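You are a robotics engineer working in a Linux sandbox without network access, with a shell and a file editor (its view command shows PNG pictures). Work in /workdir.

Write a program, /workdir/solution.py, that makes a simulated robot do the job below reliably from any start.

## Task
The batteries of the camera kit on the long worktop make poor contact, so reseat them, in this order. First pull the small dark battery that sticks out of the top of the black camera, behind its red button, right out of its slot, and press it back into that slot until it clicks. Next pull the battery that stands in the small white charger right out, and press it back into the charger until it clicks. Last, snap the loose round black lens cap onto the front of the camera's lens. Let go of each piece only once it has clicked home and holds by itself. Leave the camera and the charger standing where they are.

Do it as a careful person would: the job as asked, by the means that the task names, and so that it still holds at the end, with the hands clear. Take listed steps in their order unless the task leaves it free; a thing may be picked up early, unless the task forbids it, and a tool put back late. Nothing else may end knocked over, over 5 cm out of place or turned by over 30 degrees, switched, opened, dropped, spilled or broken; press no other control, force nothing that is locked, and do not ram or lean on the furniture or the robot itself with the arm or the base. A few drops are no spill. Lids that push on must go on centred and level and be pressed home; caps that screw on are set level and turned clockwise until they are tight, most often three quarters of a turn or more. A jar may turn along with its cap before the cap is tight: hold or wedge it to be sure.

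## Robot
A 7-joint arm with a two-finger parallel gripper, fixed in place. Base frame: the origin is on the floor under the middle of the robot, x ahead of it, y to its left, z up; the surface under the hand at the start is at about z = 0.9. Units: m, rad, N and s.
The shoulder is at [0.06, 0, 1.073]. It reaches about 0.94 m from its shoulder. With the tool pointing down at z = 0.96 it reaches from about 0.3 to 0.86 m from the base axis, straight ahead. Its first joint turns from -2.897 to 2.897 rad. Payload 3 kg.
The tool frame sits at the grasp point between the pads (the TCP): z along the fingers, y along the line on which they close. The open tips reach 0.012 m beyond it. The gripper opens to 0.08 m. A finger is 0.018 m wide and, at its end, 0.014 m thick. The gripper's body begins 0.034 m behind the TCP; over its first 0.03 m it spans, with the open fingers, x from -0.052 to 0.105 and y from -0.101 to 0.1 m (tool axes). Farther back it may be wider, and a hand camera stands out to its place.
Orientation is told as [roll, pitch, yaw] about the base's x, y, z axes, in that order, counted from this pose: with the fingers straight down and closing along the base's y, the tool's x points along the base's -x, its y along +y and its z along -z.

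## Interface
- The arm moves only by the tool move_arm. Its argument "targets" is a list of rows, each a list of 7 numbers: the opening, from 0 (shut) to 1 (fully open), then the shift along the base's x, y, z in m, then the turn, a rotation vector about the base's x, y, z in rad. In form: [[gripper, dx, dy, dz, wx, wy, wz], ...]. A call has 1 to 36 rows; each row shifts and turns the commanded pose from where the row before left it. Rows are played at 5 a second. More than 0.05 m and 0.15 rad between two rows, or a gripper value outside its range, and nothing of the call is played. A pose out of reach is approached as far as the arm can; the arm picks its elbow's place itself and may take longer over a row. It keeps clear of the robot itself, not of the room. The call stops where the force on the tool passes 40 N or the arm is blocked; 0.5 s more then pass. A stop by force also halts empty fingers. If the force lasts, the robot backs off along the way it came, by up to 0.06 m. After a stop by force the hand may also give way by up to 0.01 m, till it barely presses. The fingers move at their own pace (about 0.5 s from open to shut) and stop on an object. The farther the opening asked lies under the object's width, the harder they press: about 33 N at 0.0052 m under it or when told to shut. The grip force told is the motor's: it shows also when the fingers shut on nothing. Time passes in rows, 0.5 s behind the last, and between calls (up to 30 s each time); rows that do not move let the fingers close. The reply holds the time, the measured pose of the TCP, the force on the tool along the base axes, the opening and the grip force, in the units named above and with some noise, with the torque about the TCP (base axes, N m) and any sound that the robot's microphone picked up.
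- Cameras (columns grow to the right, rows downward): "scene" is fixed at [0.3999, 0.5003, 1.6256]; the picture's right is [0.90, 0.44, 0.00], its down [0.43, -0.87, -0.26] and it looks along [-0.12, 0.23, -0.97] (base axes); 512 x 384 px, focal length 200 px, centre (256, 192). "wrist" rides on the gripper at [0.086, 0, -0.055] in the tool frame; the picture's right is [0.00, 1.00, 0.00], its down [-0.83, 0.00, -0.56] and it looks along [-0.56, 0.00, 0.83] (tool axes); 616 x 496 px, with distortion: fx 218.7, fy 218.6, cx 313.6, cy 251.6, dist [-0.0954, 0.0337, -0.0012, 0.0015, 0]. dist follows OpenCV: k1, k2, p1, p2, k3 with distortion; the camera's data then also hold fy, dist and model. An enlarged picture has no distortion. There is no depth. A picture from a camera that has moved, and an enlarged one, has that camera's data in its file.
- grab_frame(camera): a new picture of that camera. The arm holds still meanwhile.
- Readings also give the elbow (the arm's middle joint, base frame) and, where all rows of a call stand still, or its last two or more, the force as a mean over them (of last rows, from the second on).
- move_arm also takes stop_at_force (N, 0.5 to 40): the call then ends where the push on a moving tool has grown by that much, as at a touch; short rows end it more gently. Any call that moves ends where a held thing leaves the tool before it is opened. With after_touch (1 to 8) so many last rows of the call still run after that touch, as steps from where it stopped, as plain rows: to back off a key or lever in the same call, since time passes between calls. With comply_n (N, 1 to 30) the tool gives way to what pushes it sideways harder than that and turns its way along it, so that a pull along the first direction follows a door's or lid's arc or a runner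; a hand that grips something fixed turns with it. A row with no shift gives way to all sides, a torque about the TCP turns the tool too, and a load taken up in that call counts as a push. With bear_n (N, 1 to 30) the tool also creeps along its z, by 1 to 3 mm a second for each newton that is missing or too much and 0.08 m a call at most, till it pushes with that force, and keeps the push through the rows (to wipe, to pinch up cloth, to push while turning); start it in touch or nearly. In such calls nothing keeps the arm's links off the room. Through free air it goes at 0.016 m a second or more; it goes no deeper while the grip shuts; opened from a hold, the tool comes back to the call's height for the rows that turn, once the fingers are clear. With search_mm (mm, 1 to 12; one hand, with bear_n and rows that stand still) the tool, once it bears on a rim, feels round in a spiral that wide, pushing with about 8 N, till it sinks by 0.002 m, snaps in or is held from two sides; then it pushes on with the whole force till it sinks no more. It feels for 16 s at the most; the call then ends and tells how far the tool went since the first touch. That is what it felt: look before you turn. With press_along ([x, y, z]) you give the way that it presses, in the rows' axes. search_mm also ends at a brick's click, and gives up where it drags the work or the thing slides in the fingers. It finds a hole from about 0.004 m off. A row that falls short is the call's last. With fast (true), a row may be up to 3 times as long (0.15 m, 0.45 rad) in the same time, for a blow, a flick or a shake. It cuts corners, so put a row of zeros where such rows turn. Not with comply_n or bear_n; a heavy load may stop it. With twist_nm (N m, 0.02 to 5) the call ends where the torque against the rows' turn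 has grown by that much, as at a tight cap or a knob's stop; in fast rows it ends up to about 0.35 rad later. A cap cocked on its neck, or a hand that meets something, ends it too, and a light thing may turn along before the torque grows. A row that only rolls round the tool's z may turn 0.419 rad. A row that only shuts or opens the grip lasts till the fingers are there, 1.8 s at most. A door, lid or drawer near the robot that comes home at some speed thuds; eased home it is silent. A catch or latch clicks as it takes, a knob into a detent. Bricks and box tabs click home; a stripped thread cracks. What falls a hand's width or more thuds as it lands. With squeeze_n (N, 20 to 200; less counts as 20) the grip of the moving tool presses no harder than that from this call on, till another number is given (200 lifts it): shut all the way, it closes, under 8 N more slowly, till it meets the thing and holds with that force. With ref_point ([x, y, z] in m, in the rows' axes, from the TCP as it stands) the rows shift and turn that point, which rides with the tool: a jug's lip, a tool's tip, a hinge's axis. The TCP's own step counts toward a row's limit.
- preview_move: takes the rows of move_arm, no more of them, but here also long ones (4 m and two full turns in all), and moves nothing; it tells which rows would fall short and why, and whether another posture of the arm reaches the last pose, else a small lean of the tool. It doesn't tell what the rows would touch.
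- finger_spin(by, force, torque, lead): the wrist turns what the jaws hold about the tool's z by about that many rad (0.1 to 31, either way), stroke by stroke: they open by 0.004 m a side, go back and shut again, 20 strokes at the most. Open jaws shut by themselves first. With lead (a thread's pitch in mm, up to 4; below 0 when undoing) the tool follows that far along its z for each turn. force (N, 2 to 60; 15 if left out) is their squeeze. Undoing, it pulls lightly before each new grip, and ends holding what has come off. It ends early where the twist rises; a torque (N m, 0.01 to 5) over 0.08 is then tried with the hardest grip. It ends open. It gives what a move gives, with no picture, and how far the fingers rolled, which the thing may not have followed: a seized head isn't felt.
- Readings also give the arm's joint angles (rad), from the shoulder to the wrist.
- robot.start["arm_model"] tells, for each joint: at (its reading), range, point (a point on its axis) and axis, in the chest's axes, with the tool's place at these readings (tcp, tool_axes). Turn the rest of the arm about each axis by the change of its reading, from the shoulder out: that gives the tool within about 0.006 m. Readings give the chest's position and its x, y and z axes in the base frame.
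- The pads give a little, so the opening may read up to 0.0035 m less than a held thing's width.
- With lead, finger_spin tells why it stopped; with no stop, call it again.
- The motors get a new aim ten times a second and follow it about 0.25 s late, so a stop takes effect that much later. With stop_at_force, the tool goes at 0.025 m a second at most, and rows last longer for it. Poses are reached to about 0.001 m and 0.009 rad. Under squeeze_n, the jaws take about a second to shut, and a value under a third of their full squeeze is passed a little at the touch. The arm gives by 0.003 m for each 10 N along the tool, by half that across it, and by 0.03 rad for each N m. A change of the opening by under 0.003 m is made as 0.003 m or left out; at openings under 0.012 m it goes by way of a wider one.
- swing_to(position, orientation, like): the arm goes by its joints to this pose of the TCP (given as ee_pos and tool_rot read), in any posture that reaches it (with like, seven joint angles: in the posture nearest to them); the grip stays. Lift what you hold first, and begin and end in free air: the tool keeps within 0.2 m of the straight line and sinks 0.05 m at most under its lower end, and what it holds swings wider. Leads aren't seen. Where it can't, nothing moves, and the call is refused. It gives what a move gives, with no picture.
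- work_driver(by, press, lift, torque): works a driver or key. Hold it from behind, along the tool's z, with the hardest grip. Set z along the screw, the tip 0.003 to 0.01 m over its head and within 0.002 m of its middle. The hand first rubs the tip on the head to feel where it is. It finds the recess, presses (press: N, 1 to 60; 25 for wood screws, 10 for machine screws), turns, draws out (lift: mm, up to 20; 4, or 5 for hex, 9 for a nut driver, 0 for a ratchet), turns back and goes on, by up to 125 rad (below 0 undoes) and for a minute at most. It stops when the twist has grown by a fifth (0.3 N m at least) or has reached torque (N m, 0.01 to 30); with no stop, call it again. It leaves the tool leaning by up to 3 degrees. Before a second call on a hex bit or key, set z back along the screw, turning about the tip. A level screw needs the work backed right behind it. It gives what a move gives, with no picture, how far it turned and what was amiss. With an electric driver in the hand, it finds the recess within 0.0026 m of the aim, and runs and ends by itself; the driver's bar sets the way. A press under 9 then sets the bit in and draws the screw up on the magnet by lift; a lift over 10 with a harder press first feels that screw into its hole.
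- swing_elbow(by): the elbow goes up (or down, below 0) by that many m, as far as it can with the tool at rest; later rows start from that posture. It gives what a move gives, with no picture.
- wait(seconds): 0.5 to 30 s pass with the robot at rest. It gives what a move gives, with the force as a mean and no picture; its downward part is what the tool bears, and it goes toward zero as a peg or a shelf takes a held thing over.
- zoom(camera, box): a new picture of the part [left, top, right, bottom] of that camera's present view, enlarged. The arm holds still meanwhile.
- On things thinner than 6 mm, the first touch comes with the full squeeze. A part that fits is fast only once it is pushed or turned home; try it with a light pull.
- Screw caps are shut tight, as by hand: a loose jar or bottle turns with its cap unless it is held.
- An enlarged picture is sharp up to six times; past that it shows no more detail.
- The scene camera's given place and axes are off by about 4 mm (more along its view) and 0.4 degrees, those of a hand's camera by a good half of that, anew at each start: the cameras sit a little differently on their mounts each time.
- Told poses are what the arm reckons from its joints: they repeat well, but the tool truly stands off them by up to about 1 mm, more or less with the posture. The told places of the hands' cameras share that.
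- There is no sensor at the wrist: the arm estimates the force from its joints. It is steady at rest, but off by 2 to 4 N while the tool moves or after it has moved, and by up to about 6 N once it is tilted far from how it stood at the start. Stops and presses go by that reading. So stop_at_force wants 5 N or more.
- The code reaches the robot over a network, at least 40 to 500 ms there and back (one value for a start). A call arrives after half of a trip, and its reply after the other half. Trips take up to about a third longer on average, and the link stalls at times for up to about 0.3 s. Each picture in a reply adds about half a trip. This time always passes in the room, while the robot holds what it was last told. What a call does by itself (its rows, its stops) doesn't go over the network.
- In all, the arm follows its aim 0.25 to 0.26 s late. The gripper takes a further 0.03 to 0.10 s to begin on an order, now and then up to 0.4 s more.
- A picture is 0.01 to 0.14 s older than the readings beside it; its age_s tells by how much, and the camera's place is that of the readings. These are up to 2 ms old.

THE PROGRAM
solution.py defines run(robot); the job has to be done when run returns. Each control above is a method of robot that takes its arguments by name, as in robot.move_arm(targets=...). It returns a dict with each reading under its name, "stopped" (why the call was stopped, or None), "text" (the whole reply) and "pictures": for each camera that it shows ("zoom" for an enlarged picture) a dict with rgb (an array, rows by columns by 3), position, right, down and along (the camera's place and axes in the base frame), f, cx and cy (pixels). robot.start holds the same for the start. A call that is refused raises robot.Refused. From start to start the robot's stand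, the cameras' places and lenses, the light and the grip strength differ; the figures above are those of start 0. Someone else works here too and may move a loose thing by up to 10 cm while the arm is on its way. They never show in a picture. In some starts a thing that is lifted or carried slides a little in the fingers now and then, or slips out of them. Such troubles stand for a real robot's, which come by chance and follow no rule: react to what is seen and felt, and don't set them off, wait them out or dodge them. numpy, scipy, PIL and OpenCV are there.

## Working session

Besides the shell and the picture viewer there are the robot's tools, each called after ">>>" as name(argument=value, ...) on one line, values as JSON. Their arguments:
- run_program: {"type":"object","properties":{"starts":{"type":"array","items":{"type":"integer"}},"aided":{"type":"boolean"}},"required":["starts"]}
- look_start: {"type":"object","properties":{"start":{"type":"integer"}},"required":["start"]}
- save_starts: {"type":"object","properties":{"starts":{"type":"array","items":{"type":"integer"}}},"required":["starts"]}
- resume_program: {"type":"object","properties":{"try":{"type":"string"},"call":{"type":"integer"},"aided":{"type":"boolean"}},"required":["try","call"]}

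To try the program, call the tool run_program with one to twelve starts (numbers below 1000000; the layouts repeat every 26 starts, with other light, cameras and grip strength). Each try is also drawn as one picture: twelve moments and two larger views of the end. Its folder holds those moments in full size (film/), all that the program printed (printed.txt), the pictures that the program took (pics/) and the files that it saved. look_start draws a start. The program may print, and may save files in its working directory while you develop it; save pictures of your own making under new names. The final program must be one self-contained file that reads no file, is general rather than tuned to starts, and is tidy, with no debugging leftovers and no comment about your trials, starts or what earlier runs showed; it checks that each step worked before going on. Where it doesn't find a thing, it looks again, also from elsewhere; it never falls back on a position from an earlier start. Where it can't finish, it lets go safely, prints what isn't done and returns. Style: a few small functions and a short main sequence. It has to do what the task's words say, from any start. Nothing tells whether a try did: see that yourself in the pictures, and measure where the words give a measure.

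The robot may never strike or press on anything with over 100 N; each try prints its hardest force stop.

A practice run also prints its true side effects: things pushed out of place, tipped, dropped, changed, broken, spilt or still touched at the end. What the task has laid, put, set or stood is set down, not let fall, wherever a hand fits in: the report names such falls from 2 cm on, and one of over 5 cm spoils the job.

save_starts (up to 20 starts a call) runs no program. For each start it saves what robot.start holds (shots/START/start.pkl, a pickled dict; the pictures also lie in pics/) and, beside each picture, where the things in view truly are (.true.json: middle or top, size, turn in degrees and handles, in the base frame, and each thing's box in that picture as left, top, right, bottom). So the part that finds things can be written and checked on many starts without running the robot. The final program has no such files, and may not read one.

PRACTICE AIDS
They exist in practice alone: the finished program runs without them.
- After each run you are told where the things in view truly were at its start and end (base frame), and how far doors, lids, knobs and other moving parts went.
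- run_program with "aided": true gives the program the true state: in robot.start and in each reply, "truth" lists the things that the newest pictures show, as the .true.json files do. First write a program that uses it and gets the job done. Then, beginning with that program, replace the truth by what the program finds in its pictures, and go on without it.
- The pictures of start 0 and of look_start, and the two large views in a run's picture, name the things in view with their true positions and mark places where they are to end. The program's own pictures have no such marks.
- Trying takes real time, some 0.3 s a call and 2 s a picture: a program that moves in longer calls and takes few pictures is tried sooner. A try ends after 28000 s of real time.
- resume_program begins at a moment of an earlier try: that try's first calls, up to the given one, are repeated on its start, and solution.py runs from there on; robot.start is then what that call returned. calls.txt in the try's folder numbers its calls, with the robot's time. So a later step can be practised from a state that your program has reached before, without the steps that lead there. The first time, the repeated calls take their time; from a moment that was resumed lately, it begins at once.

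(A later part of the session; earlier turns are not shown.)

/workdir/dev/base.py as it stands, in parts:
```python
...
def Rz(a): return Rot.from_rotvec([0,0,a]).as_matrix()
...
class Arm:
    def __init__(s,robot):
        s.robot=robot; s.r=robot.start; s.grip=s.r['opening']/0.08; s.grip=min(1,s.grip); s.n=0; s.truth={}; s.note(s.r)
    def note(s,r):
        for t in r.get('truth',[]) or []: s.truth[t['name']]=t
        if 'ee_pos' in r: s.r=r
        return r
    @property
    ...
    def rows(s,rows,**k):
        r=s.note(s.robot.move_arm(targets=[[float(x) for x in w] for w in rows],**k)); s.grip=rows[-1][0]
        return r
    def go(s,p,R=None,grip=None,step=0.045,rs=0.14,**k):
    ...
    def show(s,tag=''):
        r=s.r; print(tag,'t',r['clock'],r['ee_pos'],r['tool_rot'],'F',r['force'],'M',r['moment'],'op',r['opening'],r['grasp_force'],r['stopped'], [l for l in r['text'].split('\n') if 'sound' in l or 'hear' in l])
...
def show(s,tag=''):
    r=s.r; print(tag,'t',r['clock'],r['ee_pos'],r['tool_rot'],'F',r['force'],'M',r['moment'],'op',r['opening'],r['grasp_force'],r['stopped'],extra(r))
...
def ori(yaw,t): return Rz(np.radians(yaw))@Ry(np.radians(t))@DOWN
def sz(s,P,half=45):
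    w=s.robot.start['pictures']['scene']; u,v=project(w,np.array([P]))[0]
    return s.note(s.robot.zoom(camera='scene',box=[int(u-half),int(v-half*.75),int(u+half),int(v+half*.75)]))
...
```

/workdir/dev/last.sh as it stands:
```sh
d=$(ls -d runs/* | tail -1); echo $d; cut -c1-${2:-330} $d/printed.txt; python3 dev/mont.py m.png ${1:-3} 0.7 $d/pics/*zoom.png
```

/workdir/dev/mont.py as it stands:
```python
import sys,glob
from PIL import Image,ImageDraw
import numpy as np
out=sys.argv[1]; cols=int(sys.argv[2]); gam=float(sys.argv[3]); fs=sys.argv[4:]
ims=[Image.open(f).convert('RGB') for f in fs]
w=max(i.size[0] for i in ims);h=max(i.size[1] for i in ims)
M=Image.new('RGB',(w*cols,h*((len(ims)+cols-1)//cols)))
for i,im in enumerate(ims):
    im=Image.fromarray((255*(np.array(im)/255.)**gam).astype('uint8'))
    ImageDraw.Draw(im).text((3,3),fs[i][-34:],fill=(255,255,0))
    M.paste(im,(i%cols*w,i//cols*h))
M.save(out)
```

>>> run_program(starts=[0], aided=true)

```text
start 0: the program ran to its end; ended at 36 s after 40 calls; force stops 0; side effects: camera/cap is still touched; picture: runs/013_start0/film.png
truly, at the start (base frame, m): camera middle [0.36, 0.626, 0.948], turned 0.0 degrees; battery charger middle [0.15, 0.676, 0.921], turned 0.0 degrees; lens focus ring middle [0.362, 0.582, 0.937], turned to 0.0 degrees (shut 0.0, open 90.0); shutter button middle [0.308, 0.599, 0.973], slid to -0.0 (shut 0.0, open 0.002); camera power button middle [0.308, 0.622, 0.973], slid to -0.0 (shut 0.0, open 0.002); camera battery middle [0.311, 0.649, 0.962], turned 0.0 degrees; mode dial middle [0.404, 0.637, 0.978], turned to 0.0 degrees (shut 0.0, open 200.0); spare battery middle [0.15, 0.682, 0.947], turned 0.0 degrees
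truly, at the end (base frame, m): camera middle [0.36, 0.642, 0.948], turned 1.0 degrees; battery charger middle [0.15, 0.676, 0.921], turned 0.0 degrees; lens focus ring middle [0.362, 0.598, 0.937], turned to 0.0 degrees (shut 0.0, open 90.0); lens cap middle [0.362, 0.575, 0.937], turned -179.0 degrees; shutter button middle [0.308, 0.614, 0.973], slid to -0.0 (shut 0.0, open 0.002); mode dial middle [0.404, 0.653, 0.978], turned to 0.0 degrees (shut 0.0, open 200.0); camera battery middle [0.311, 0.665, 0.962], turned 1.0 degrees; spare battery middle [0.15, 0.682, 0.947], turned 0.0 degrees; teaspoon middle [0.63, 0.56, 0.907], turned 10.0 degrees; battery charger cord middle [0.169, 0.85, 0.935]; kettle base cord middle [0.632, 0.898, 0.93]; battery charger plug middle [0.18, 0.951, 1.07], turned 0.0 degrees
truly, parts that move: lens focus ring turns from 0 (shut) to 90 (open) degrees: 0 at the start, 0 to 0 on the way, 0 at the end; shutter button slides from 0 (shut) to 2 (open) mm: -0 at the start, -0 to -0 on the way, -0 at the end; camera power button slides from 0 (shut) to 2 (open) mm: -0 at the start, -0 to -0 on the way, -0 at the end; mode dial turns from 0 (shut) to 200 (open) degrees: 0 at the start, 0 to 0 on the way, 0 at the end; kettle lid turns from 0 (shut) to 82 (open) degrees: -0 at the start, -0 to -0 on the way, -0 at the end; kettle switch turns from 0 (shut) to 14 (open) degrees: 0 at the start, 0 to 0 on the way, 0 at the end
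s cap: [0.362, 0.502, 0.996] y180.0 t90
[1.112, 0.049, -0.075, 2.337, 1.314, 0.361, -1.714]
 t 22.9 [0.363, 0.5226, 0.9408] [0.002, -0.739, 1.564] F [1.4, -0.1, -1.7] M [0.19, -0.05, 0.19] op 0.0572 32.8  [] camera: [0.36, 0.626, 0.948] y0.0 t0 | lens cap: [0.363, 0.533, 0.937] y178.0 t90
 t 24.6 [0.3625, 0.5448, 0.9393] [0.0, -0.728, 1.574] F [1.0, -1.8, -1.9] M [0.19, -0.09, 0.11] op 0.0572 33.1  [] camera: [0.36, 0.626, 0.948] y0.0 t0 | lens cap: [0.362, 0.555, 0.936] y-179.0 t90
push t 25.9 [0.3622, 0.546, 0.9396] [0.0, -0.728, 1.574] F [1.0, -2.1, -1.9] M [0.2, -0.1, 0.06] op 0.0572 32.2  [] camera: [0.36, 0.626, 0.948] y0.0 t0 | lens cap: [0.362, 0.557, 0.936] y-179.0 t90
push t 27.0 [0.3623, 0.5481, 0.9401] [0.0, -0.728, 1.574] F [0.8, -2.0, -0.7] M [0.17, -0.12, 0.11] op 0.0572 32.4  [] camera: [0.36, 0.626, 0.948] y0.0 t0 | lens cap: [0.362, 0.559, 0.936] y-179.0 t90
push t 28.0 [0.3628, 0.5499, 0.9401] [0.0, -0.728, 1.574] F [1.0, -3.7, -1.2] M [0.23, -0.09, 0.19] op 0.0572 33.0  [] camera: [0.36, 0.627, 0.948] y0.0 t0 | lens cap: [0.362, 0.56, 0.937] y-179.0 t90
push t 29.1 [0.3624, 0.552, 0.9403] [0.0, -0.728, 1.574] F [0.7, -2.9, -1.4] M [0.19, -0.1, 0.11] op 0.0572 33.3  [] camera: [0.36, 0.629, 0.948] y0.0 t0 | lens cap: [0.362, 0.563, 0.937] y-179.0 t90
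push t 30.1 [0.3626, 0.5537, 0.9399] [0.0, -0.728, 1.574] F [0.9, -2.3, -0.5] M [0.17, -0.07, 0.07] op 0.0572 33.2  [] camera: [0.36, 0.632, 0.948] y0.0 t0 | lens cap: [0.362, 0.565, 0.936] y-179.0 t90
push t 31.2 [0.3626, 0.5562, 0.9402] [0.0, -0.728, 1.574] F [0.5, -1.9, -1.9] M [0.15, -0.07, 0.07] op 0.0572 32.8  [] camera: [0.36, 0.634, 0.948] y0.0 t0 | lens cap: [0.362, 0.567, 0.937] y-179.0 t90
push t 32.2 [0.3625, 0.5582, 0.9402] [0.0, -0.728, 1.574] F [0.6, -2.4, -1.6] M [0.15, -0.04, 0.05] op 0.0572 33.4  [] camera: [0.36, 0.636, 0.948] y1.0 t0 | lens cap: [0.362, 0.569, 0.937] y-179.0 t90
push t 33.3 [0.3628, 0.5601, 0.9402] [0.0, -0.728, 1.574] F [0.6, -2.9, -1.0] M [0.17, -0.03, 0.11] op 0.0572 33.4  [] camera: [0.36, 0.638, 0.948] y1.0 t0 | lens cap: [0.362, 0.571, 0.937] y-179.0 t90
push t 34.3 [0.3626, 0.5625, 0.9406] [0.0, -0.728, 1.574] F [0.6, -2.1, -1.5] M [0.27, -0.06, 0.11] op 0.0572 32.5  [] camera: [0.36, 0.64, 0.948] y1.0 t0 | lens cap: [0.362, 0.573, 0.937] y-179.0 t90
push t 35.4 [0.3626, 0.5638, 0.9402] [0.0, -0.728, 1.574] F [1.1, -1.7, -1.2] M [0.24, -0.14, 0.1] op 0.0572 33.2  [] camera: [0.36, 0.642, 0.948] y1.0 t0 | lens cap: [0.362, 0.575, 0.937] y-179.0 t90
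```

```bash
cd /workdir; head -12 runs/013_start0/printed.txt | cut -c1-300; python3 dev/mont.py m.png 4 0.7 $(ls runs/013_start0/pics/*zoom.png | head -12) $(ls runs/013_start0/pics/*zoom.png | tail -2)
```

```text
touch t 11.5 [0.5464, 0.4498, 0.9147] [-0.002, 0.84, -2.969] F [-0.4, 0.4, 0.3] M [-0.49, -0.08, 0.04] op 0.0721 0.3 stopped in row 6: the force on the tool changed by as much a [] camera: [0.36, 0.626, 0.948] y0.0 t0 | lens cap: [0.55, 0.45, 0.905] y0.0 t0
shut t 13.2 [0.5469, 0.4501, 0.9146] [0.0, 0.839, -2.967] F [0.5, 1.1, -1.1] M [-0.44, -0.07, 0.06] op 0.0572 33.8  [] camera: [0.36, 0.626, 0.948] y0.0 t0 | lens cap: [0.551, 0.451, 0.905] y0.0 t0
Ct [-0.0088337   0.00063697  0.01201416] [-0.74397528  0.          0.66820714]
lift t 14.7 [0.5465, 0.4497, 0.9738] [0.001, 0.837, -2.967] F [-1.0, 1.4, -1.2] M [-0.43, -0.02, -0.12] op 0.0572 33.5  [] camera: [0.36, 0.626, 0.948] y0.0 t0 | lens cap: [0.55, 0.451, 0.964] y0.0 t0
 t 21.1 [0.3617, 0.4917, 0.9994] [-0.003, -0.731, 1.576] F [0.8, -1.1, -1.8] M [0.27, -0.05, 0.11] op 0.0572 33.2  [] camera: [0.36, 0.626, 0.948] y0.0 t0 | lens cap: [0.362, 0.502, 0.996] y180.0 t90
[1.112, 0.049, -0.075, 2.337, 1.314, 0.361, -1.714]
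 t 22.9 [0.363, 0.5226, 0.9408] [0.002, -0.739, 1.564] F [1.4, -0.1, -1.7] M [0.19, -0.05, 0.19] op 0.0572 32.8  [] camera: [0.36, 0.626, 0.948] y0.0 t0 | lens cap: [0.363, 0.533, 0.937] y178.0 t90
 t 24.6 [0.3625, 0.5448, 0.9393] [0.0, -0.728, 1.574] F [1.0, -1.8, -1.9] M [0.19, -0.09, 0.11] op 0.0572 33.1  [] camera: [0.36, 0.626, 0.948] y0.0 t0 | lens cap: [0.362, 0.555, 0.936] y-179.0 t90
push t 25.9 [0.3622, 0.546, 0.9396] [0.0, -0.728, 1.574] F [1.0, -2.1, -1.9] M [0.2, -0.1, 0.06] op 0.0572 32.2  [] camera: [0.36, 0.626, 0.948] y0.0 t0 | lens cap: [0.362, 0.557, 0.936] y-179.0 t90
push t 27.0 [0.3623, 0.5481, 0.9401] [0.0, -0.728, 1.574] F [0.8, -2.0, -0.7] M [0.17, -0.12, 0.11] op 0.0572 32.4  [] camera: [0.36, 0.626, 0.948] y0.0 t0 | lens cap: [0.362, 0.559, 0.936] y-179.0 t90
push t 28.0 [0.3628, 0.5499, 0.9401] [0.0, -0.728, 1.574] F [1.0, -3.7, -1.2] M [0.23, -0.09, 0.19] op 0.0572 33.0  [] camera: [0.36, 0.627, 0.948] y0.0 t0 | lens cap: [0.362, 0.56, 0.937] y-179.0 t90
push t 29.1 [0.3624, 0.552, 0.9403] [0.0, -0.728, 1.574] F [0.7, -2.9, -1.4] M [0.19, -0.1, 0.11] op 0.0572 33.3  [] camera: [0.36, 0.629, 0.948] y0.0 t0 | lens cap: [0.362, 0.563, 0.937] y-179.0 t90
```

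View /workdir/m.png

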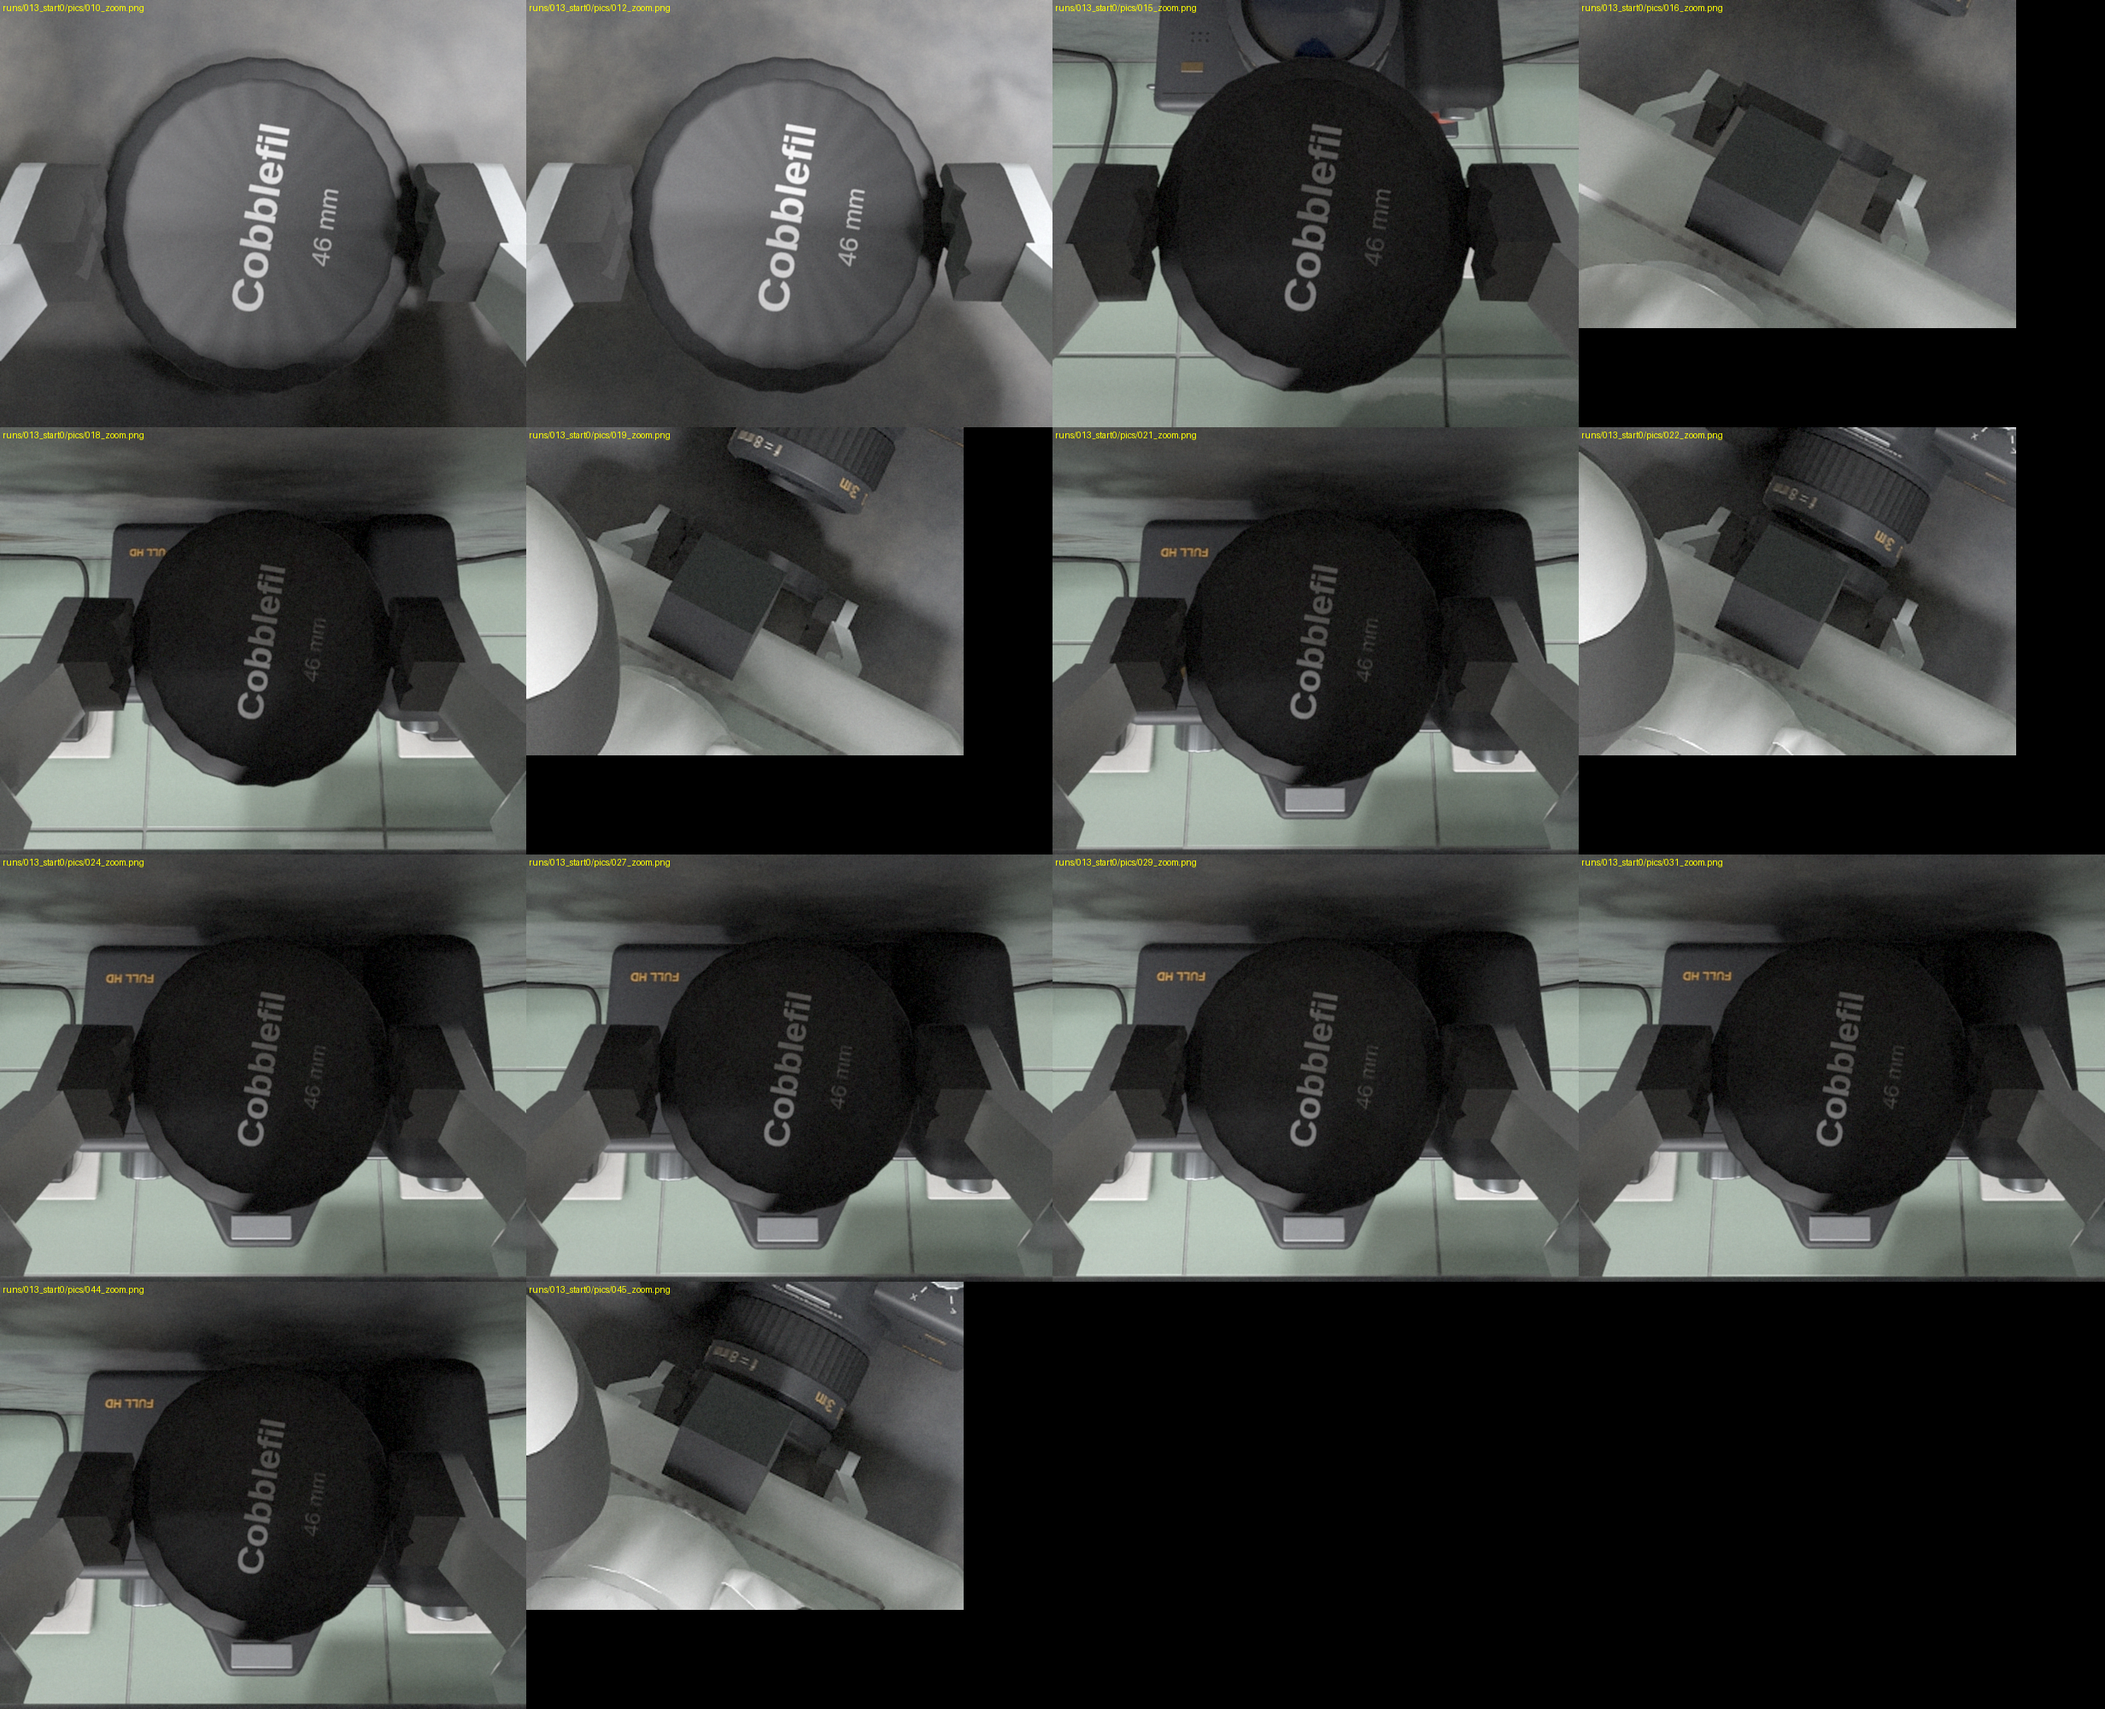

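```bash
cd /workdir; sed -n 10,24p runs/013_start0/calls.txt | cut -c1-200; cat > dev/e11.py <<'E'
def run(robot):
    a=Arm(robot); a.watch=('camera','lens cap'); a.grip=0
    a.show()
    a.go([0.362,0.45,1.2],ori(90,-42),step=0.02); a.go([0.33,0.5,1.25],ori(90,-90),step=0.02,rs=0.08); a.show(); a.sz(a.p,45)
    a.go([0.33,0.5,1.3],ori(90,-115),step=0.02,rs=0.08); a.show(); a.sz(a.p,45)
E
cat dev/base.py dev/e11.py > solution.py
```

```text
10 14.8 s zoom
11 21.1 s move_arm
12 21.2 s zoom
13 21.4 s zoom
14 22.9 s move_arm
15 23.1 s zoom
16 23.3 s zoom
17 24.6 s move_arm
18 24.7 s zoom
19 24.9 s zoom
20 25.9 s move_arm
21 26.1 s zoom
22 27.0 s move_arm
23 27.1 s zoom
24 28.0 s move_arm
```

>>> resume_program(try="013_start0", call=13, aided=true)

```text
start 0: the program crashed; ended at 27 s after 2 calls; force stops 0; side effects: camera/cap is still touched; picture: runs/014_start0/film.png
truly, at the start (base frame, m): camera middle [0.36, 0.626, 0.948], turned 0.0 degrees; battery charger middle [0.15, 0.676, 0.921], turned 0.0 degrees; lens focus ring middle [0.362, 0.582, 0.937], turned to 0.0 degrees (shut 0.0, open 90.0); shutter button middle [0.308, 0.599, 0.973], slid to -0.0 (shut 0.0, open 0.002); camera power button middle [0.308, 0.622, 0.973], slid to -0.0 (shut 0.0, open 0.002); camera battery middle [0.311, 0.649, 0.962], turned 0.0 degrees; mode dial middle [0.404, 0.637, 0.978], turned to 0.0 degrees (shut 0.0, open 200.0); spare battery middle [0.15, 0.682, 0.947], turned 0.0 degrees
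truly, at the end (base frame, m): camera middle [0.36, 0.626, 0.948], turned 0.0 degrees; battery charger middle [0.15, 0.676, 0.921], turned 0.0 degrees; lens focus ring middle [0.362, 0.582, 0.937], turned to 0.0 degrees (shut 0.0, open 90.0); lens cap middle [0.329, 0.511, 1.256], turned 104.0 degrees; mode dial middle [0.404, 0.637, 0.978], turned to 0.0 degrees (shut 0.0, open 200.0); camera battery middle [0.311, 0.649, 0.962], turned 0.0 degrees; spare battery middle [0.15, 0.682, 0.947], turned 0.0 degrees; jar of chickpeas middle [0.264, 0.899, 1.342], turned 17.0 degrees; lid middle [0.264, 0.899, 1.427], turned 17.0 degrees; jar of corn flakes middle [0.152, 0.899, 1.342], turned 9.0 degrees
truly, parts that move: lens focus ring turns from 0 (shut) to 90 (open) degrees: 0 at the start, 0 to 0 on the way, 0 at the end; shutter button slides from 0 (shut) to 2 (open) mm: -0 at the start, -0 to -0 on the way, -0 at the end; camera power button slides from 0 (shut) to 2 (open) mm: -0 at the start, -0 to -0 on the way, -0 at the end; mode dial turns from 0 (shut) to 200 (open) degrees: 0 at the start, 0 to 0 on the way, 0 at the end; kettle lid turns from 0 (shut) to 82 (open) degrees: -0 at the start, -0 to -0 on the way, -0 at the end; kettle switch turns from 0 (shut) to 14 (open) degrees: 0 at the start, 0 to 0 on the way, 0 at the end
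 t 21.4 [0.362, 0.4916, 0.9996] [-0.005, -0.731, 1.576] F [0.8, -1.2, -1.7] M [0.28, -0.06, 0.1] op 0.0572 32.6  ['10.24 times; it has an f, cx and cy of its own'] camera: [0.36, 0.626, 0.948] y0.0 t0 | lens cap: [0.362, 0.502, 0.996] y180.0 t90
 t 27.2 [0.3287, 0.5007, 1.2506] [1.382, -1.566, 0.187] F [1.3, -2.1, -2.8] M [0.45, -0.14, 0.35] op 0.0572 33.1  [] camera: [0.36, 0.626, 0.948] y0.0 t0 | lens cap: [0.329, 0.511, 1.256] y104.0 t138
Traceback (most recent call last):
  File "solution.py", line 88, in run
    a.go([0.362,0.45,1.2],ori(90,-42),step=0.02); a.go([0.33,0.5,1.25],ori(90,-90),step=0.02,rs=0.08); a.show(); a.sz(a.p,45)
                                                                                                                 ~~~~^^^^^^^^
  File "solution.py", line 81, in sz
    w=s.robot.start['pictures']['scene']; u,v=project(w,np.array([P]))[0]
      ~~~~~~~~~~~~~~~~~~~~~~~~~^^^^^^^^^
KeyError: 'scene'
```

```bash
cd /workdir; python3 - <<'E'
s=open('dev/base.py').read()
s=s.replace("s.n=0; s.truth={}; s.note(s.r)","s.n=0; s.truth={}; s.note(s.r)\n        P=dict(s.r.get('pictures') or {})\n        for c in ('scene','wrist'):\n            if c not in P: P[c]=s.note(robot.grab_frame(camera=c))['pictures'][c]\n        s.ref=dict(s.r,pictures=P)")
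s=s.replace("s.robot.start","s.ref")
open('dev/base.py','w').write(s)
E
cat dev/base.py dev/e11.py > solution.py
```

```text
(no output)
```

>>> resume_program(try="013_start0", call=13, aided=true)

```text
start 0: the program ran to its end; ended at 30 s after 7 calls; force stops 0; side effects: camera/cap is still touched; picture: runs/015_start0/film.png
truly, at the start (base frame, m): camera middle [0.36, 0.626, 0.948], turned 0.0 degrees; battery charger middle [0.15, 0.676, 0.921], turned 0.0 degrees; lens focus ring middle [0.362, 0.582, 0.937], turned to 0.0 degrees (shut 0.0, open 90.0); shutter button middle [0.308, 0.599, 0.973], slid to -0.0 (shut 0.0, open 0.002); camera power button middle [0.308, 0.622, 0.973], slid to -0.0 (shut 0.0, open 0.002); camera battery middle [0.311, 0.649, 0.962], turned 0.0 degrees; mode dial middle [0.404, 0.637, 0.978], turned to 0.0 degrees (shut 0.0, open 200.0); spare battery middle [0.15, 0.682, 0.947], turned 0.0 degrees
truly, at the end (base frame, m): camera middle [0.36, 0.626, 0.948], turned 0.0 degrees; battery charger middle [0.15, 0.676, 0.921], turned 0.0 degrees; lens focus ring middle [0.362, 0.582, 0.937], turned to 0.0 degrees (shut 0.0, open 90.0); lens cap middle [0.329, 0.506, 1.309], turned 101.0 degrees; shutter button middle [0.308, 0.599, 0.973], slid to -0.0 (shut 0.0, open 0.002); camera power button middle [0.308, 0.622, 0.973], slid to -0.0 (shut 0.0, open 0.002); mode dial middle [0.404, 0.637, 0.978], turned to 0.0 degrees (shut 0.0, open 200.0); camera battery middle [0.311, 0.649, 0.962], turned 0.0 degrees; jar of chickpeas middle [0.264, 0.899, 1.342], turned 17.0 degrees; lid middle [0.264, 0.899, 1.427], turned 17.0 degrees; spare battery middle [0.15, 0.682, 0.947], turned 0.0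 degrees; jar of corn flakes middle [0.152, 0.899, 1.342], turned 9.0 degrees
truly, parts that move: lens focus ring turns from 0 (shut) to 90 (open) degrees: 0 at the start, 0 to 0 on the way, 0 at the end; shutter button slides from 0 (shut) to 2 (open) mm: -0 at the start, -0 to -0 on the way, -0 at the end; camera power button slides from 0 (shut) to 2 (open) mm: -0 at the start, -0 to -0 on the way, -0 at the end; mode dial turns from 0 (shut) to 200 (open) degrees: 0 at the start, 0 to 0 on the way, 0 at the end
 t 21.4 [0.362, 0.4916, 0.9996] [-0.005, -0.731, 1.576] F [0.8, -1.2, -1.7] M [0.28, -0.06, 0.1] op 0.0572 32.6  ['10.24 times; it has an f, cx and cy of its own'] camera: [0.36, 0.626, 0.948] y0.0 t0 | lens cap: [0.362, 0.502, 0.996] y180.0 t90
 t 27.6 [0.3308, 0.5007, 1.2507] [0.061, -1.566, 1.501] F [1.4, -1.3, -1.8] M [0.35, -0.16, 0.28] op 0.0572 33.1  [] camera: [0.36, 0.626, 0.948] y0.0 t0 | lens cap: [0.331, 0.511, 1.256] y103.0 t138
 t 29.6 [0.3294, 0.4999, 1.2994] [-3.135, -1.129, -1.574] F [0.4, -2.5, -1.8] M [0.19, -0.04, 0.21] op 0.0572 32.7  [] camera: [0.36, 0.626, 0.948] y0.0 t0 | lens cap: [0.329, 0.506, 1.309] y101.0 t163
```

```bash
cd /workdir; sh dev/last.sh 2 200
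```

```text
runs/015_start0
 t 21.4 [0.362, 0.4916, 0.9996] [-0.005, -0.731, 1.576] F [0.8, -1.2, -1.7] M [0.28, -0.06, 0.1] op 0.0572 32.6  ['10.24 times; it has an f, cx and cy of its own'] camera: [0.36, 0.626, 0.948] y0.0 t0
 t 27.6 [0.3308, 0.5007, 1.2507] [0.061, -1.566, 1.501] F [1.4, -1.3, -1.8] M [0.35, -0.16, 0.28] op 0.0572 33.1  [] camera: [0.36, 0.626, 0.948] y0.0 t0 | lens cap: [0.331, 0.511, 1.256] y103.0 t138
 t 29.6 [0.3294, 0.4999, 1.2994] [-3.135, -1.129, -1.574] F [0.4, -2.5, -1.8] M [0.19, -0.04, 0.21] op 0.0572 32.7  [] camera: [0.36, 0.626, 0.948] y0.0 t0 | lens cap: [0.329, 0.506, 1.309] y101.0 t16
```

View /workdir/m.png

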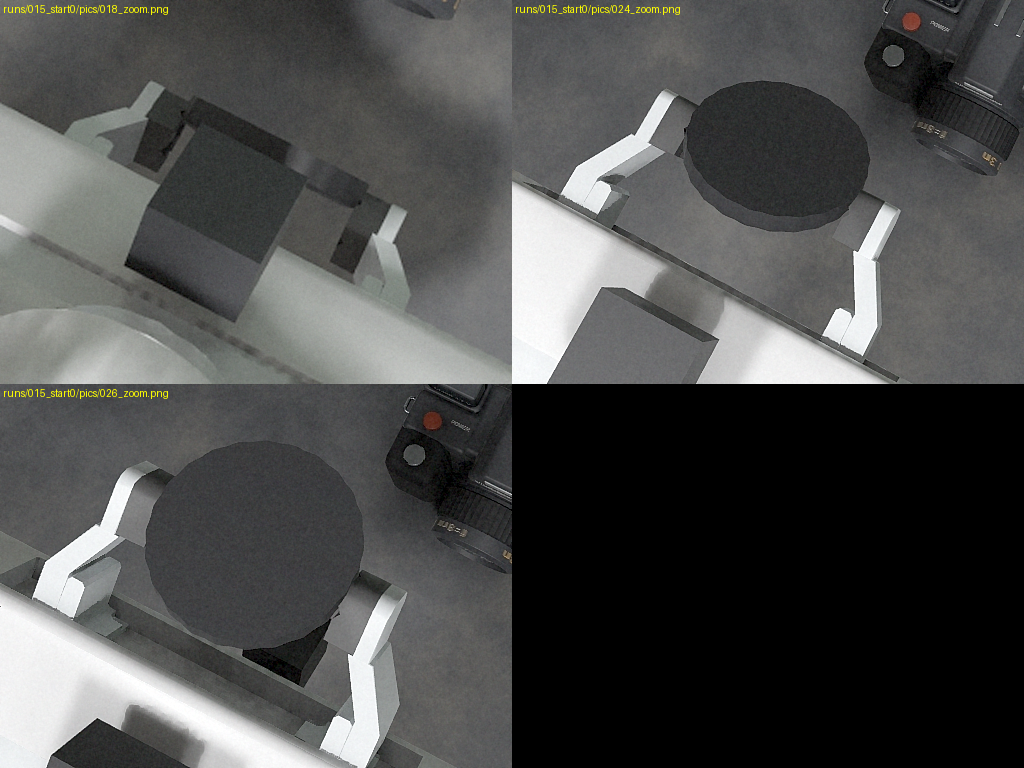

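```bash
cd /workdir; cat > dev/e12.py <<'E'
def run(robot):
    a=Arm(robot); a.watch=('camera','lens cap'); a.grip=0
    Ct=np.array([-0.0088,0.0,0.0120])
    for speed,over in ((0.05,0.004),(0.1,0.006),(0.15,0.008),(0.25,0.010),(0.4,0.012)):
        a.note(robot.grab_frame(camera='wrist'))
        c=a.truth['camera']; yaw=np.radians(c['yaw']); K=Rz(yaw)
        L=np.array(c['centre'])+K@[0.002,-0.062,-0.011]; n=K@[0,1,0]
        R=K@ori(90,-42); P=L-R@Ct
        run_up=0.03
        a.go(P-n*run_up,R,step=0.02); a.go(P-n*run_up,R); a.show('before')
        d=run_up+over; k=max(1,round(d/(speed*0.2)))
        r=a.rows([[0,*(n*d/k),0,0,0]]*k,fast=bool(d/k>0.05)); a.zb(a.p+a.R@Ct,0.06); a.show(f'tap {speed} {k}')
        if 'snap' in r['text']: break
E
cat dev/base.py dev/e12.py > solution.py
```

```text
(no output)
```

>>> resume_program(try="013_start0", call=16, aided=true)

```text
start 0: the program ran to its end; ended at 40 s after 27 calls; force stops 0; side effects: camera/cap is still touched; picture: runs/016_start0/film.png
truly, at the start (base frame, m): camera middle [0.36, 0.626, 0.948], turned 0.0 degrees; battery charger middle [0.15, 0.676, 0.921], turned 0.0 degrees; lens focus ring middle [0.362, 0.582, 0.937], turned to 0.0 degrees (shut 0.0, open 90.0); shutter button middle [0.308, 0.599, 0.973], slid to -0.0 (shut 0.0, open 0.002); camera power button middle [0.308, 0.622, 0.973], slid to -0.0 (shut 0.0, open 0.002); camera battery middle [0.311, 0.649, 0.962], turned 0.0 degrees; mode dial middle [0.404, 0.637, 0.978], turned to 0.0 degrees (shut 0.0, open 200.0); spare battery middle [0.15, 0.682, 0.947], turned 0.0 degrees
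truly, at the end (base frame, m): camera middle [0.346, 0.683, 0.948], turned 10.0 degrees; battery charger middle [0.15, 0.676, 0.921], turned 0.0 degrees; lens focus ring middle [0.356, 0.64, 0.937], turned to 0.4 degrees (shut 0.0, open 90.0); lens cap middle [0.36, 0.618, 0.936], turned -169.0 degrees; shutter button middle [0.3, 0.647, 0.973], slid to -0.0 (shut 0.0, open 0.002); mode dial middle [0.387, 0.702, 0.978], turned to 0.0 degrees (shut 0.0, open 200.0); camera battery middle [0.294, 0.697, 0.962], turned 10.0 degrees; spare battery middle [0.15, 0.682, 0.947], turned 0.0 degrees; teaspoon middle [0.63, 0.56, 0.907], turned 10.0 degrees; battery charger cord middle [0.169, 0.85, 0.935]; kettle base cord middle [0.632, 0.898, 0.93]; battery charger plug middle [0.18, 0.951, 1.07], turned 0.0 degrees; kettle base plug middle [0.57, 0.951, 1.07], turned 0.0 degrees; kettle middle [0.777, 0.75, 1.014], turned 180.0 degrees
truly, parts that move: lens focus ring turns from 0 (shut) to 90 (open) degrees: 0 at the start, 0 to 0.4 on the way, 0.4 at the end; shutter button slides from 0 (shut) to 2 (open) mm: -0 at the start, -0 to -0 on the way, -0 at the end; camera power button slides from 0 (shut) to 2 (open) mm: -0 at the start, -0 to -0 on the way, -0 at the end; mode dial turns from 0 (shut) to 200 (open) degrees: 0 at the start, 0 to 0 on the way, 0 at the end
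before t 25.6 [0.3624, 0.5194, 0.9395] [0.003, -0.738, 1.573] F [1.3, -1.3, -0.6] M [0.12, 0.14, 0.11] op 0.0572 32.7  [] camera: [0.36, 0.626, 0.948] y0.0 t0 | lens cap: [0.362, 0.53, 0.936] y178.0 t90
tap 0.05 3 t 26.9 [0.3626, 0.5526, 0.9399] [0.002, -0.736, 1.573] F [1.9, -3.9, 0.8] M [0.15, -0.14, 0.25] op 0.0572 33.6  [] camera: [0.36, 0.63, 0.948] y1.0 t0 | lens cap: [0.362, 0.563, 0.936] y178.0 t90
before t 29.1 [0.3641, 0.5244, 0.9395] [0.003, -0.736, 1.583] F [1.2, -0.6, -2.5] M [0.32, 0.14, 0.2] op 0.057 32.1  [] camera: [0.36, 0.63, 0.948] y0.0 t0 | lens cap: [0.364, 0.538, 0.936] y-170.0 t89
tap 0.1 2 t 30.2 [0.3639, 0.5599, 0.9402] [0.001, -0.737, 1.581] F [1.3, -2.7, 0.4] M [0.2, -0.06, 0.15] op 0.057 32.5  [] camera: [0.358, 0.641, 0.948] y3.0 t0 | lens cap: [0.363, 0.574, 0.936] y-171.0 t89
before t 32.5 [0.3656, 0.5352, 0.9406] [-0.003, -0.733, 1.627] F [1.2, -0.5, -1.6] M [0.14, 0.12, 0.23] op 0.057 32.1  [] camera: [0.358, 0.641, 0.948] y3.0 t0 | lens cap: [0.365, 0.549, 0.937] y-167.0 t88
tap 0.15 1 t 33.3 [0.3646, 0.5726, 0.9405] [-0.002, -0.733, 1.625] F [1.4, -2.8, -1.6] M [0.32, -0.19, 0.13] op 0.057 31.8  [] camera: [0.355, 0.654, 0.948] y6.0 t0 | lens cap: [0.363, 0.586, 0.937] y-167.0 t88
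before t 35.6 [0.369, 0.5479, 0.94] [0.0, -0.735, 1.68] F [1.0, 0.2, -2.1] M [0.07, 0.06, 0.07] op 0.057 31.9  [] camera: [0.355, 0.654, 0.948] y6.0 t0 | lens cap: [0.367, 0.562, 0.936] y-164.0 t88
tap 0.25 1 t 36.5 [0.3643, 0.5873, 0.9401] [-0.002, -0.735, 1.68] F [1.3, -4.9, 0.7] M [0.33, -0.08, 0.21] op 0.057 31.8  [] camera: [0.349, 0.668, 0.948] y10.0 t0 | lens cap: [0.363, 0.601, 0.936] y-165.0 t89
before t 38.8 [0.3697, 0.5632, 0.94] [-0.005, -0.737, 1.747] F [1.2, -0.4, -1.7] M [0.05, 0.09, 0.1] op 0.057 31.9  [] camera: [0.349, 0.668, 0.948] y10.0 t0 | lens cap: [0.367, 0.577, 0.936] y-161.0 t89
tap 0.4 1 t 39.6 [0.3629, 0.6043, 0.9403] [-0.007, -0.736, 1.75] F [1.0, -1.3, -0.5] M [0.33, -0.15, 0.04] op 0.057 32.5  ['heard: snap'] camera: [0.346, 0.683, 0.948] y10.0 t0 | lens cap: [0.36, 0.618, 0.936] y-169.0 t90
```

```bash
cd /workdir; cat > dev/e13.py <<'E'
def run(robot):
    a=Arm(robot); a.watch=('camera','lens cap'); a.grip=0
    Ct=np.array([-0.0088,0.0,0.0120])
    for up,fwd,down,k in ((0.003,0.005,0.005,5),(0.003,0.005,0.005,1),(0.003,0.008,0.005,1)):
        a.note(robot.grab_frame(camera='wrist'))
        c=a.truth['camera']; yaw=np.radians(c['yaw']); K=Rz(yaw)
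        L=np.array(c['centre'])+K@[0.002,-0.062,-0.011]; n=K@[0,1,0]
        R=K@ori(90,-42); P=L-R@Ct
        a.go(P-n*0.005+[0,0,up],R,step=0.02); a.go(P+n*0.001+[0,0,up],R); a.zb(a.p+a.R@Ct,0.06); a.show('before')
        for i in range(k):
            r=a.rows([[0,*(n*fwd/k+[0,0,-down/k]),0,0,0]]); a.zb(a.p+a.R@Ct,0.06); a.show(f'push {i}')
            if 'snap' in r['text']: return
E
cat dev/base.py dev/e13.py > solution.py
```

```text
(no output)
```

>>> resume_program(try="013_start0", call=16, aided=true)

```text
start 0: the program ran to its end; ended at 38 s after 28 calls; force stops 0; side effects: camera/cap is still touched; picture: runs/017_start0/film.png
truly, at the start (base frame, m): camera middle [0.36, 0.626, 0.948], turned 0.0 degrees; battery charger middle [0.15, 0.676, 0.921], turned 0.0 degrees; lens focus ring middle [0.362, 0.582, 0.937], turned to 0.0 degrees (shut 0.0, open 90.0); shutter button middle [0.308, 0.599, 0.973], slid to -0.0 (shut 0.0, open 0.002); camera power button middle [0.308, 0.622, 0.973], slid to -0.0 (shut 0.0, open 0.002); camera battery middle [0.311, 0.649, 0.962], turned 0.0 degrees; mode dial middle [0.404, 0.637, 0.978], turned to 0.0 degrees (shut 0.0, open 200.0); spare battery middle [0.15, 0.682, 0.947], turned 0.0 degrees
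truly, at the end (base frame, m): camera middle [0.359, 0.649, 0.948], turned 3.0 degrees; battery charger middle [0.15, 0.676, 0.921], turned 0.0 degrees; lens focus ring middle [0.363, 0.605, 0.937], turned to 0.0 degrees (shut 0.0, open 90.0); lens cap middle [0.365, 0.582, 0.936], turned -178.0 degrees; shutter button middle [0.308, 0.619, 0.973], slid to -0.0 (shut 0.0, open 0.002); mode dial middle [0.402, 0.662, 0.978], turned to 0.0 degrees (shut 0.0, open 200.0); camera battery middle [0.309, 0.669, 0.962], turned 3.0 degrees; spare battery middle [0.15, 0.682, 0.947], turned 0.0 degrees; teaspoon middle [0.63, 0.56, 0.907], turned 10.0 degrees; battery charger cord middle [0.169, 0.85, 0.935]; kettle base cord middle [0.632, 0.898, 0.93]; battery charger plug middle [0.18, 0.951, 1.07], turned 0.0 degrees; kettle base plug middle [0.57, 0.951, 1.07], turned 0.0 degrees
truly, parts that move: lens focus ring turns from 0 (shut) to 90 (open) degrees: 0 at the start, 0 to 0 on the way, 0 at the end; shutter button slides from 0 (shut) to 2 (open) mm: -0 at the start, -0 to -0 on the way, -0 at the end; camera power button slides from 0 (shut) to 2 (open) mm: -0 at the start, -0 to -0 on the way, -0 at the end; mode dial turns from 0 (shut) to 200 (open) degrees: 0 at the start, 0 to 0 on the way, 0 at the end
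before t 25.9 [0.362, 0.5508, 0.9421] [0.003, -0.736, 1.569] F [0.5, -2.3, -1.8] M [0.17, -0.13, 0.0] op 0.0572 32.7  [] camera: [0.36, 0.629, 0.948] y0.0 t1 | lens cap: [0.362, 0.561, 0.939] y178.0 t90
push 0 t 26.9 [0.3623, 0.5522, 0.9417] [0.005, -0.736, 1.569] F [0.6, -2.1, -2.0] M [0.13, -0.09, 0.1] op 0.0572 32.9  [] camera: [0.36, 0.63, 0.948] y0.0 t0 | lens cap: [0.362, 0.563, 0.938] y178.0 t90
push 1 t 28.0 [0.3623, 0.552, 0.9409] [0.005, -0.736, 1.569] F [0.5, -1.6, -1.2] M [0.18, -0.02, 0.19] op 0.0572 33.3  [] camera: [0.36, 0.63, 0.948] y0.0 t0 | lens cap: [0.362, 0.563, 0.937] y178.0 t90
push 2 t 29.0 [0.3627, 0.5533, 0.9399] [0.005, -0.736, 1.571] F [0.6, -1.4, -0.5] M [0.22, -0.01, 0.25] op 0.0572 33.0  [] camera: [0.36, 0.631, 0.948] y1.0 t0 | lens cap: [0.362, 0.564, 0.936] y178.0 t90
push 3 t 30.1 [0.3626, 0.5534, 0.9397] [0.005, -0.736, 1.569] F [1.3, -3.0, 0.8] M [0.19, 0.01, 0.23] op 0.0572 33.0  [] camera: [0.36, 0.631, 0.948] y1.0 t0 | lens cap: [0.362, 0.564, 0.936] y178.0 t90
push 4 t 31.1 [0.3625, 0.555, 0.9392] [0.005, -0.738, 1.571] F [0.7, -2.3, 1.9] M [0.2, -0.05, 0.25] op 0.0572 32.5  [] camera: [0.36, 0.633, 0.948] y1.0 t0 | lens cap: [0.362, 0.566, 0.936] y178.0 t90
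before t 33.2 [0.3633, 0.5568, 0.9427] [0.0, -0.728, 1.59] F [1.3, -2.1, -2.4] M [0.19, -0.01, 0.18] op 0.0572 33.1  [] camera: [0.36, 0.635, 0.949] y1.0 t1 | lens cap: [0.363, 0.568, 0.939] y-178.0 t90
push 0 t 34.3 [0.3644, 0.5617, 0.9396] [-0.002, -0.733, 1.593] F [1.7, -2.4, 1.2] M [0.31, -0.09, 0.2] op 0.0572 33.1  [] camera: [0.36, 0.639, 0.948] y2.0 t0 | lens cap: [0.364, 0.572, 0.936] y-179.0 t90
before t 36.4 [0.3655, 0.5642, 0.9428] [-0.002, -0.731, 1.611] F [0.7, -1.7, -4.1] M [0.3, -0.12, 0.13] op 0.0572 32.9  [] camera: [0.36, 0.642, 0.949] y2.0 t1 | lens cap: [0.365, 0.574, 0.939] y-178.0 t90
push 0 t 37.4 [0.3652, 0.5712, 0.9397] [-0.003, -0.733, 1.613] F [0.7, -3.0, -0.6] M [0.23, -0.1, 0.18] op 0.0572 33.1  [] camera: [0.359, 0.649, 0.948] y3.0 t0 | lens cap: [0.365, 0.582, 0.936] y-178.0 t90
```

```bash
cd /workdir; cat > dev/e14.py <<'E'
def run(robot):
    a=Arm(robot); a.watch=('camera','lens cap'); a.grip=0
    for run_up,over in ((0.03,0.018),(0.035,0.014),(0.038,0.012),(0.04,0.010),(0.015,0.015),(0.03,0.02)):
        a.zb(a.p,0.08)
        c=a.truth['camera']; yaw=np.radians(c['yaw']); K=Rz(yaw)
        Ct=a.R.T@(np.array(a.truth['lens cap']['centre'])-a.p)
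        L=np.array(c['centre'])+K@[0.002,-0.067,-0.011]; n=K@[0,1,0]
        R=K@ori(90,-42); P=L-R@Ct
        a.go(P-n*run_up,R,step=0.02); a.go(P-n*run_up,R); a.zb(a.p,0.08); a.show('before')
        d=run_up+over
        r=a.rows([[0,*(n*d),0,0,0]],fast=bool(d>0.05)); a.zb(a.p+a.R@Ct,0.06); a.show(f'tap {run_up} {over}')
        if 'snap' in r['text']:
            a.go(P,R,step=0.004); a.zb(a.p+a.R@Ct,0.06); a.show('back')
            a.go(P-n*0.003,R,step=0.004); a.zb(a.p+a.R@Ct,0.06); a.show('back')
            a.rows([[0,*(-n*0.04),0,0,0]],fast=True); a.zb(a.p+a.R@Ct,0.06); a.show('jerk')
            if 'pop' not in a.r['text']: return
E
cat dev/base.py dev/e14.py > solution.py
```

```text
(no output)
```

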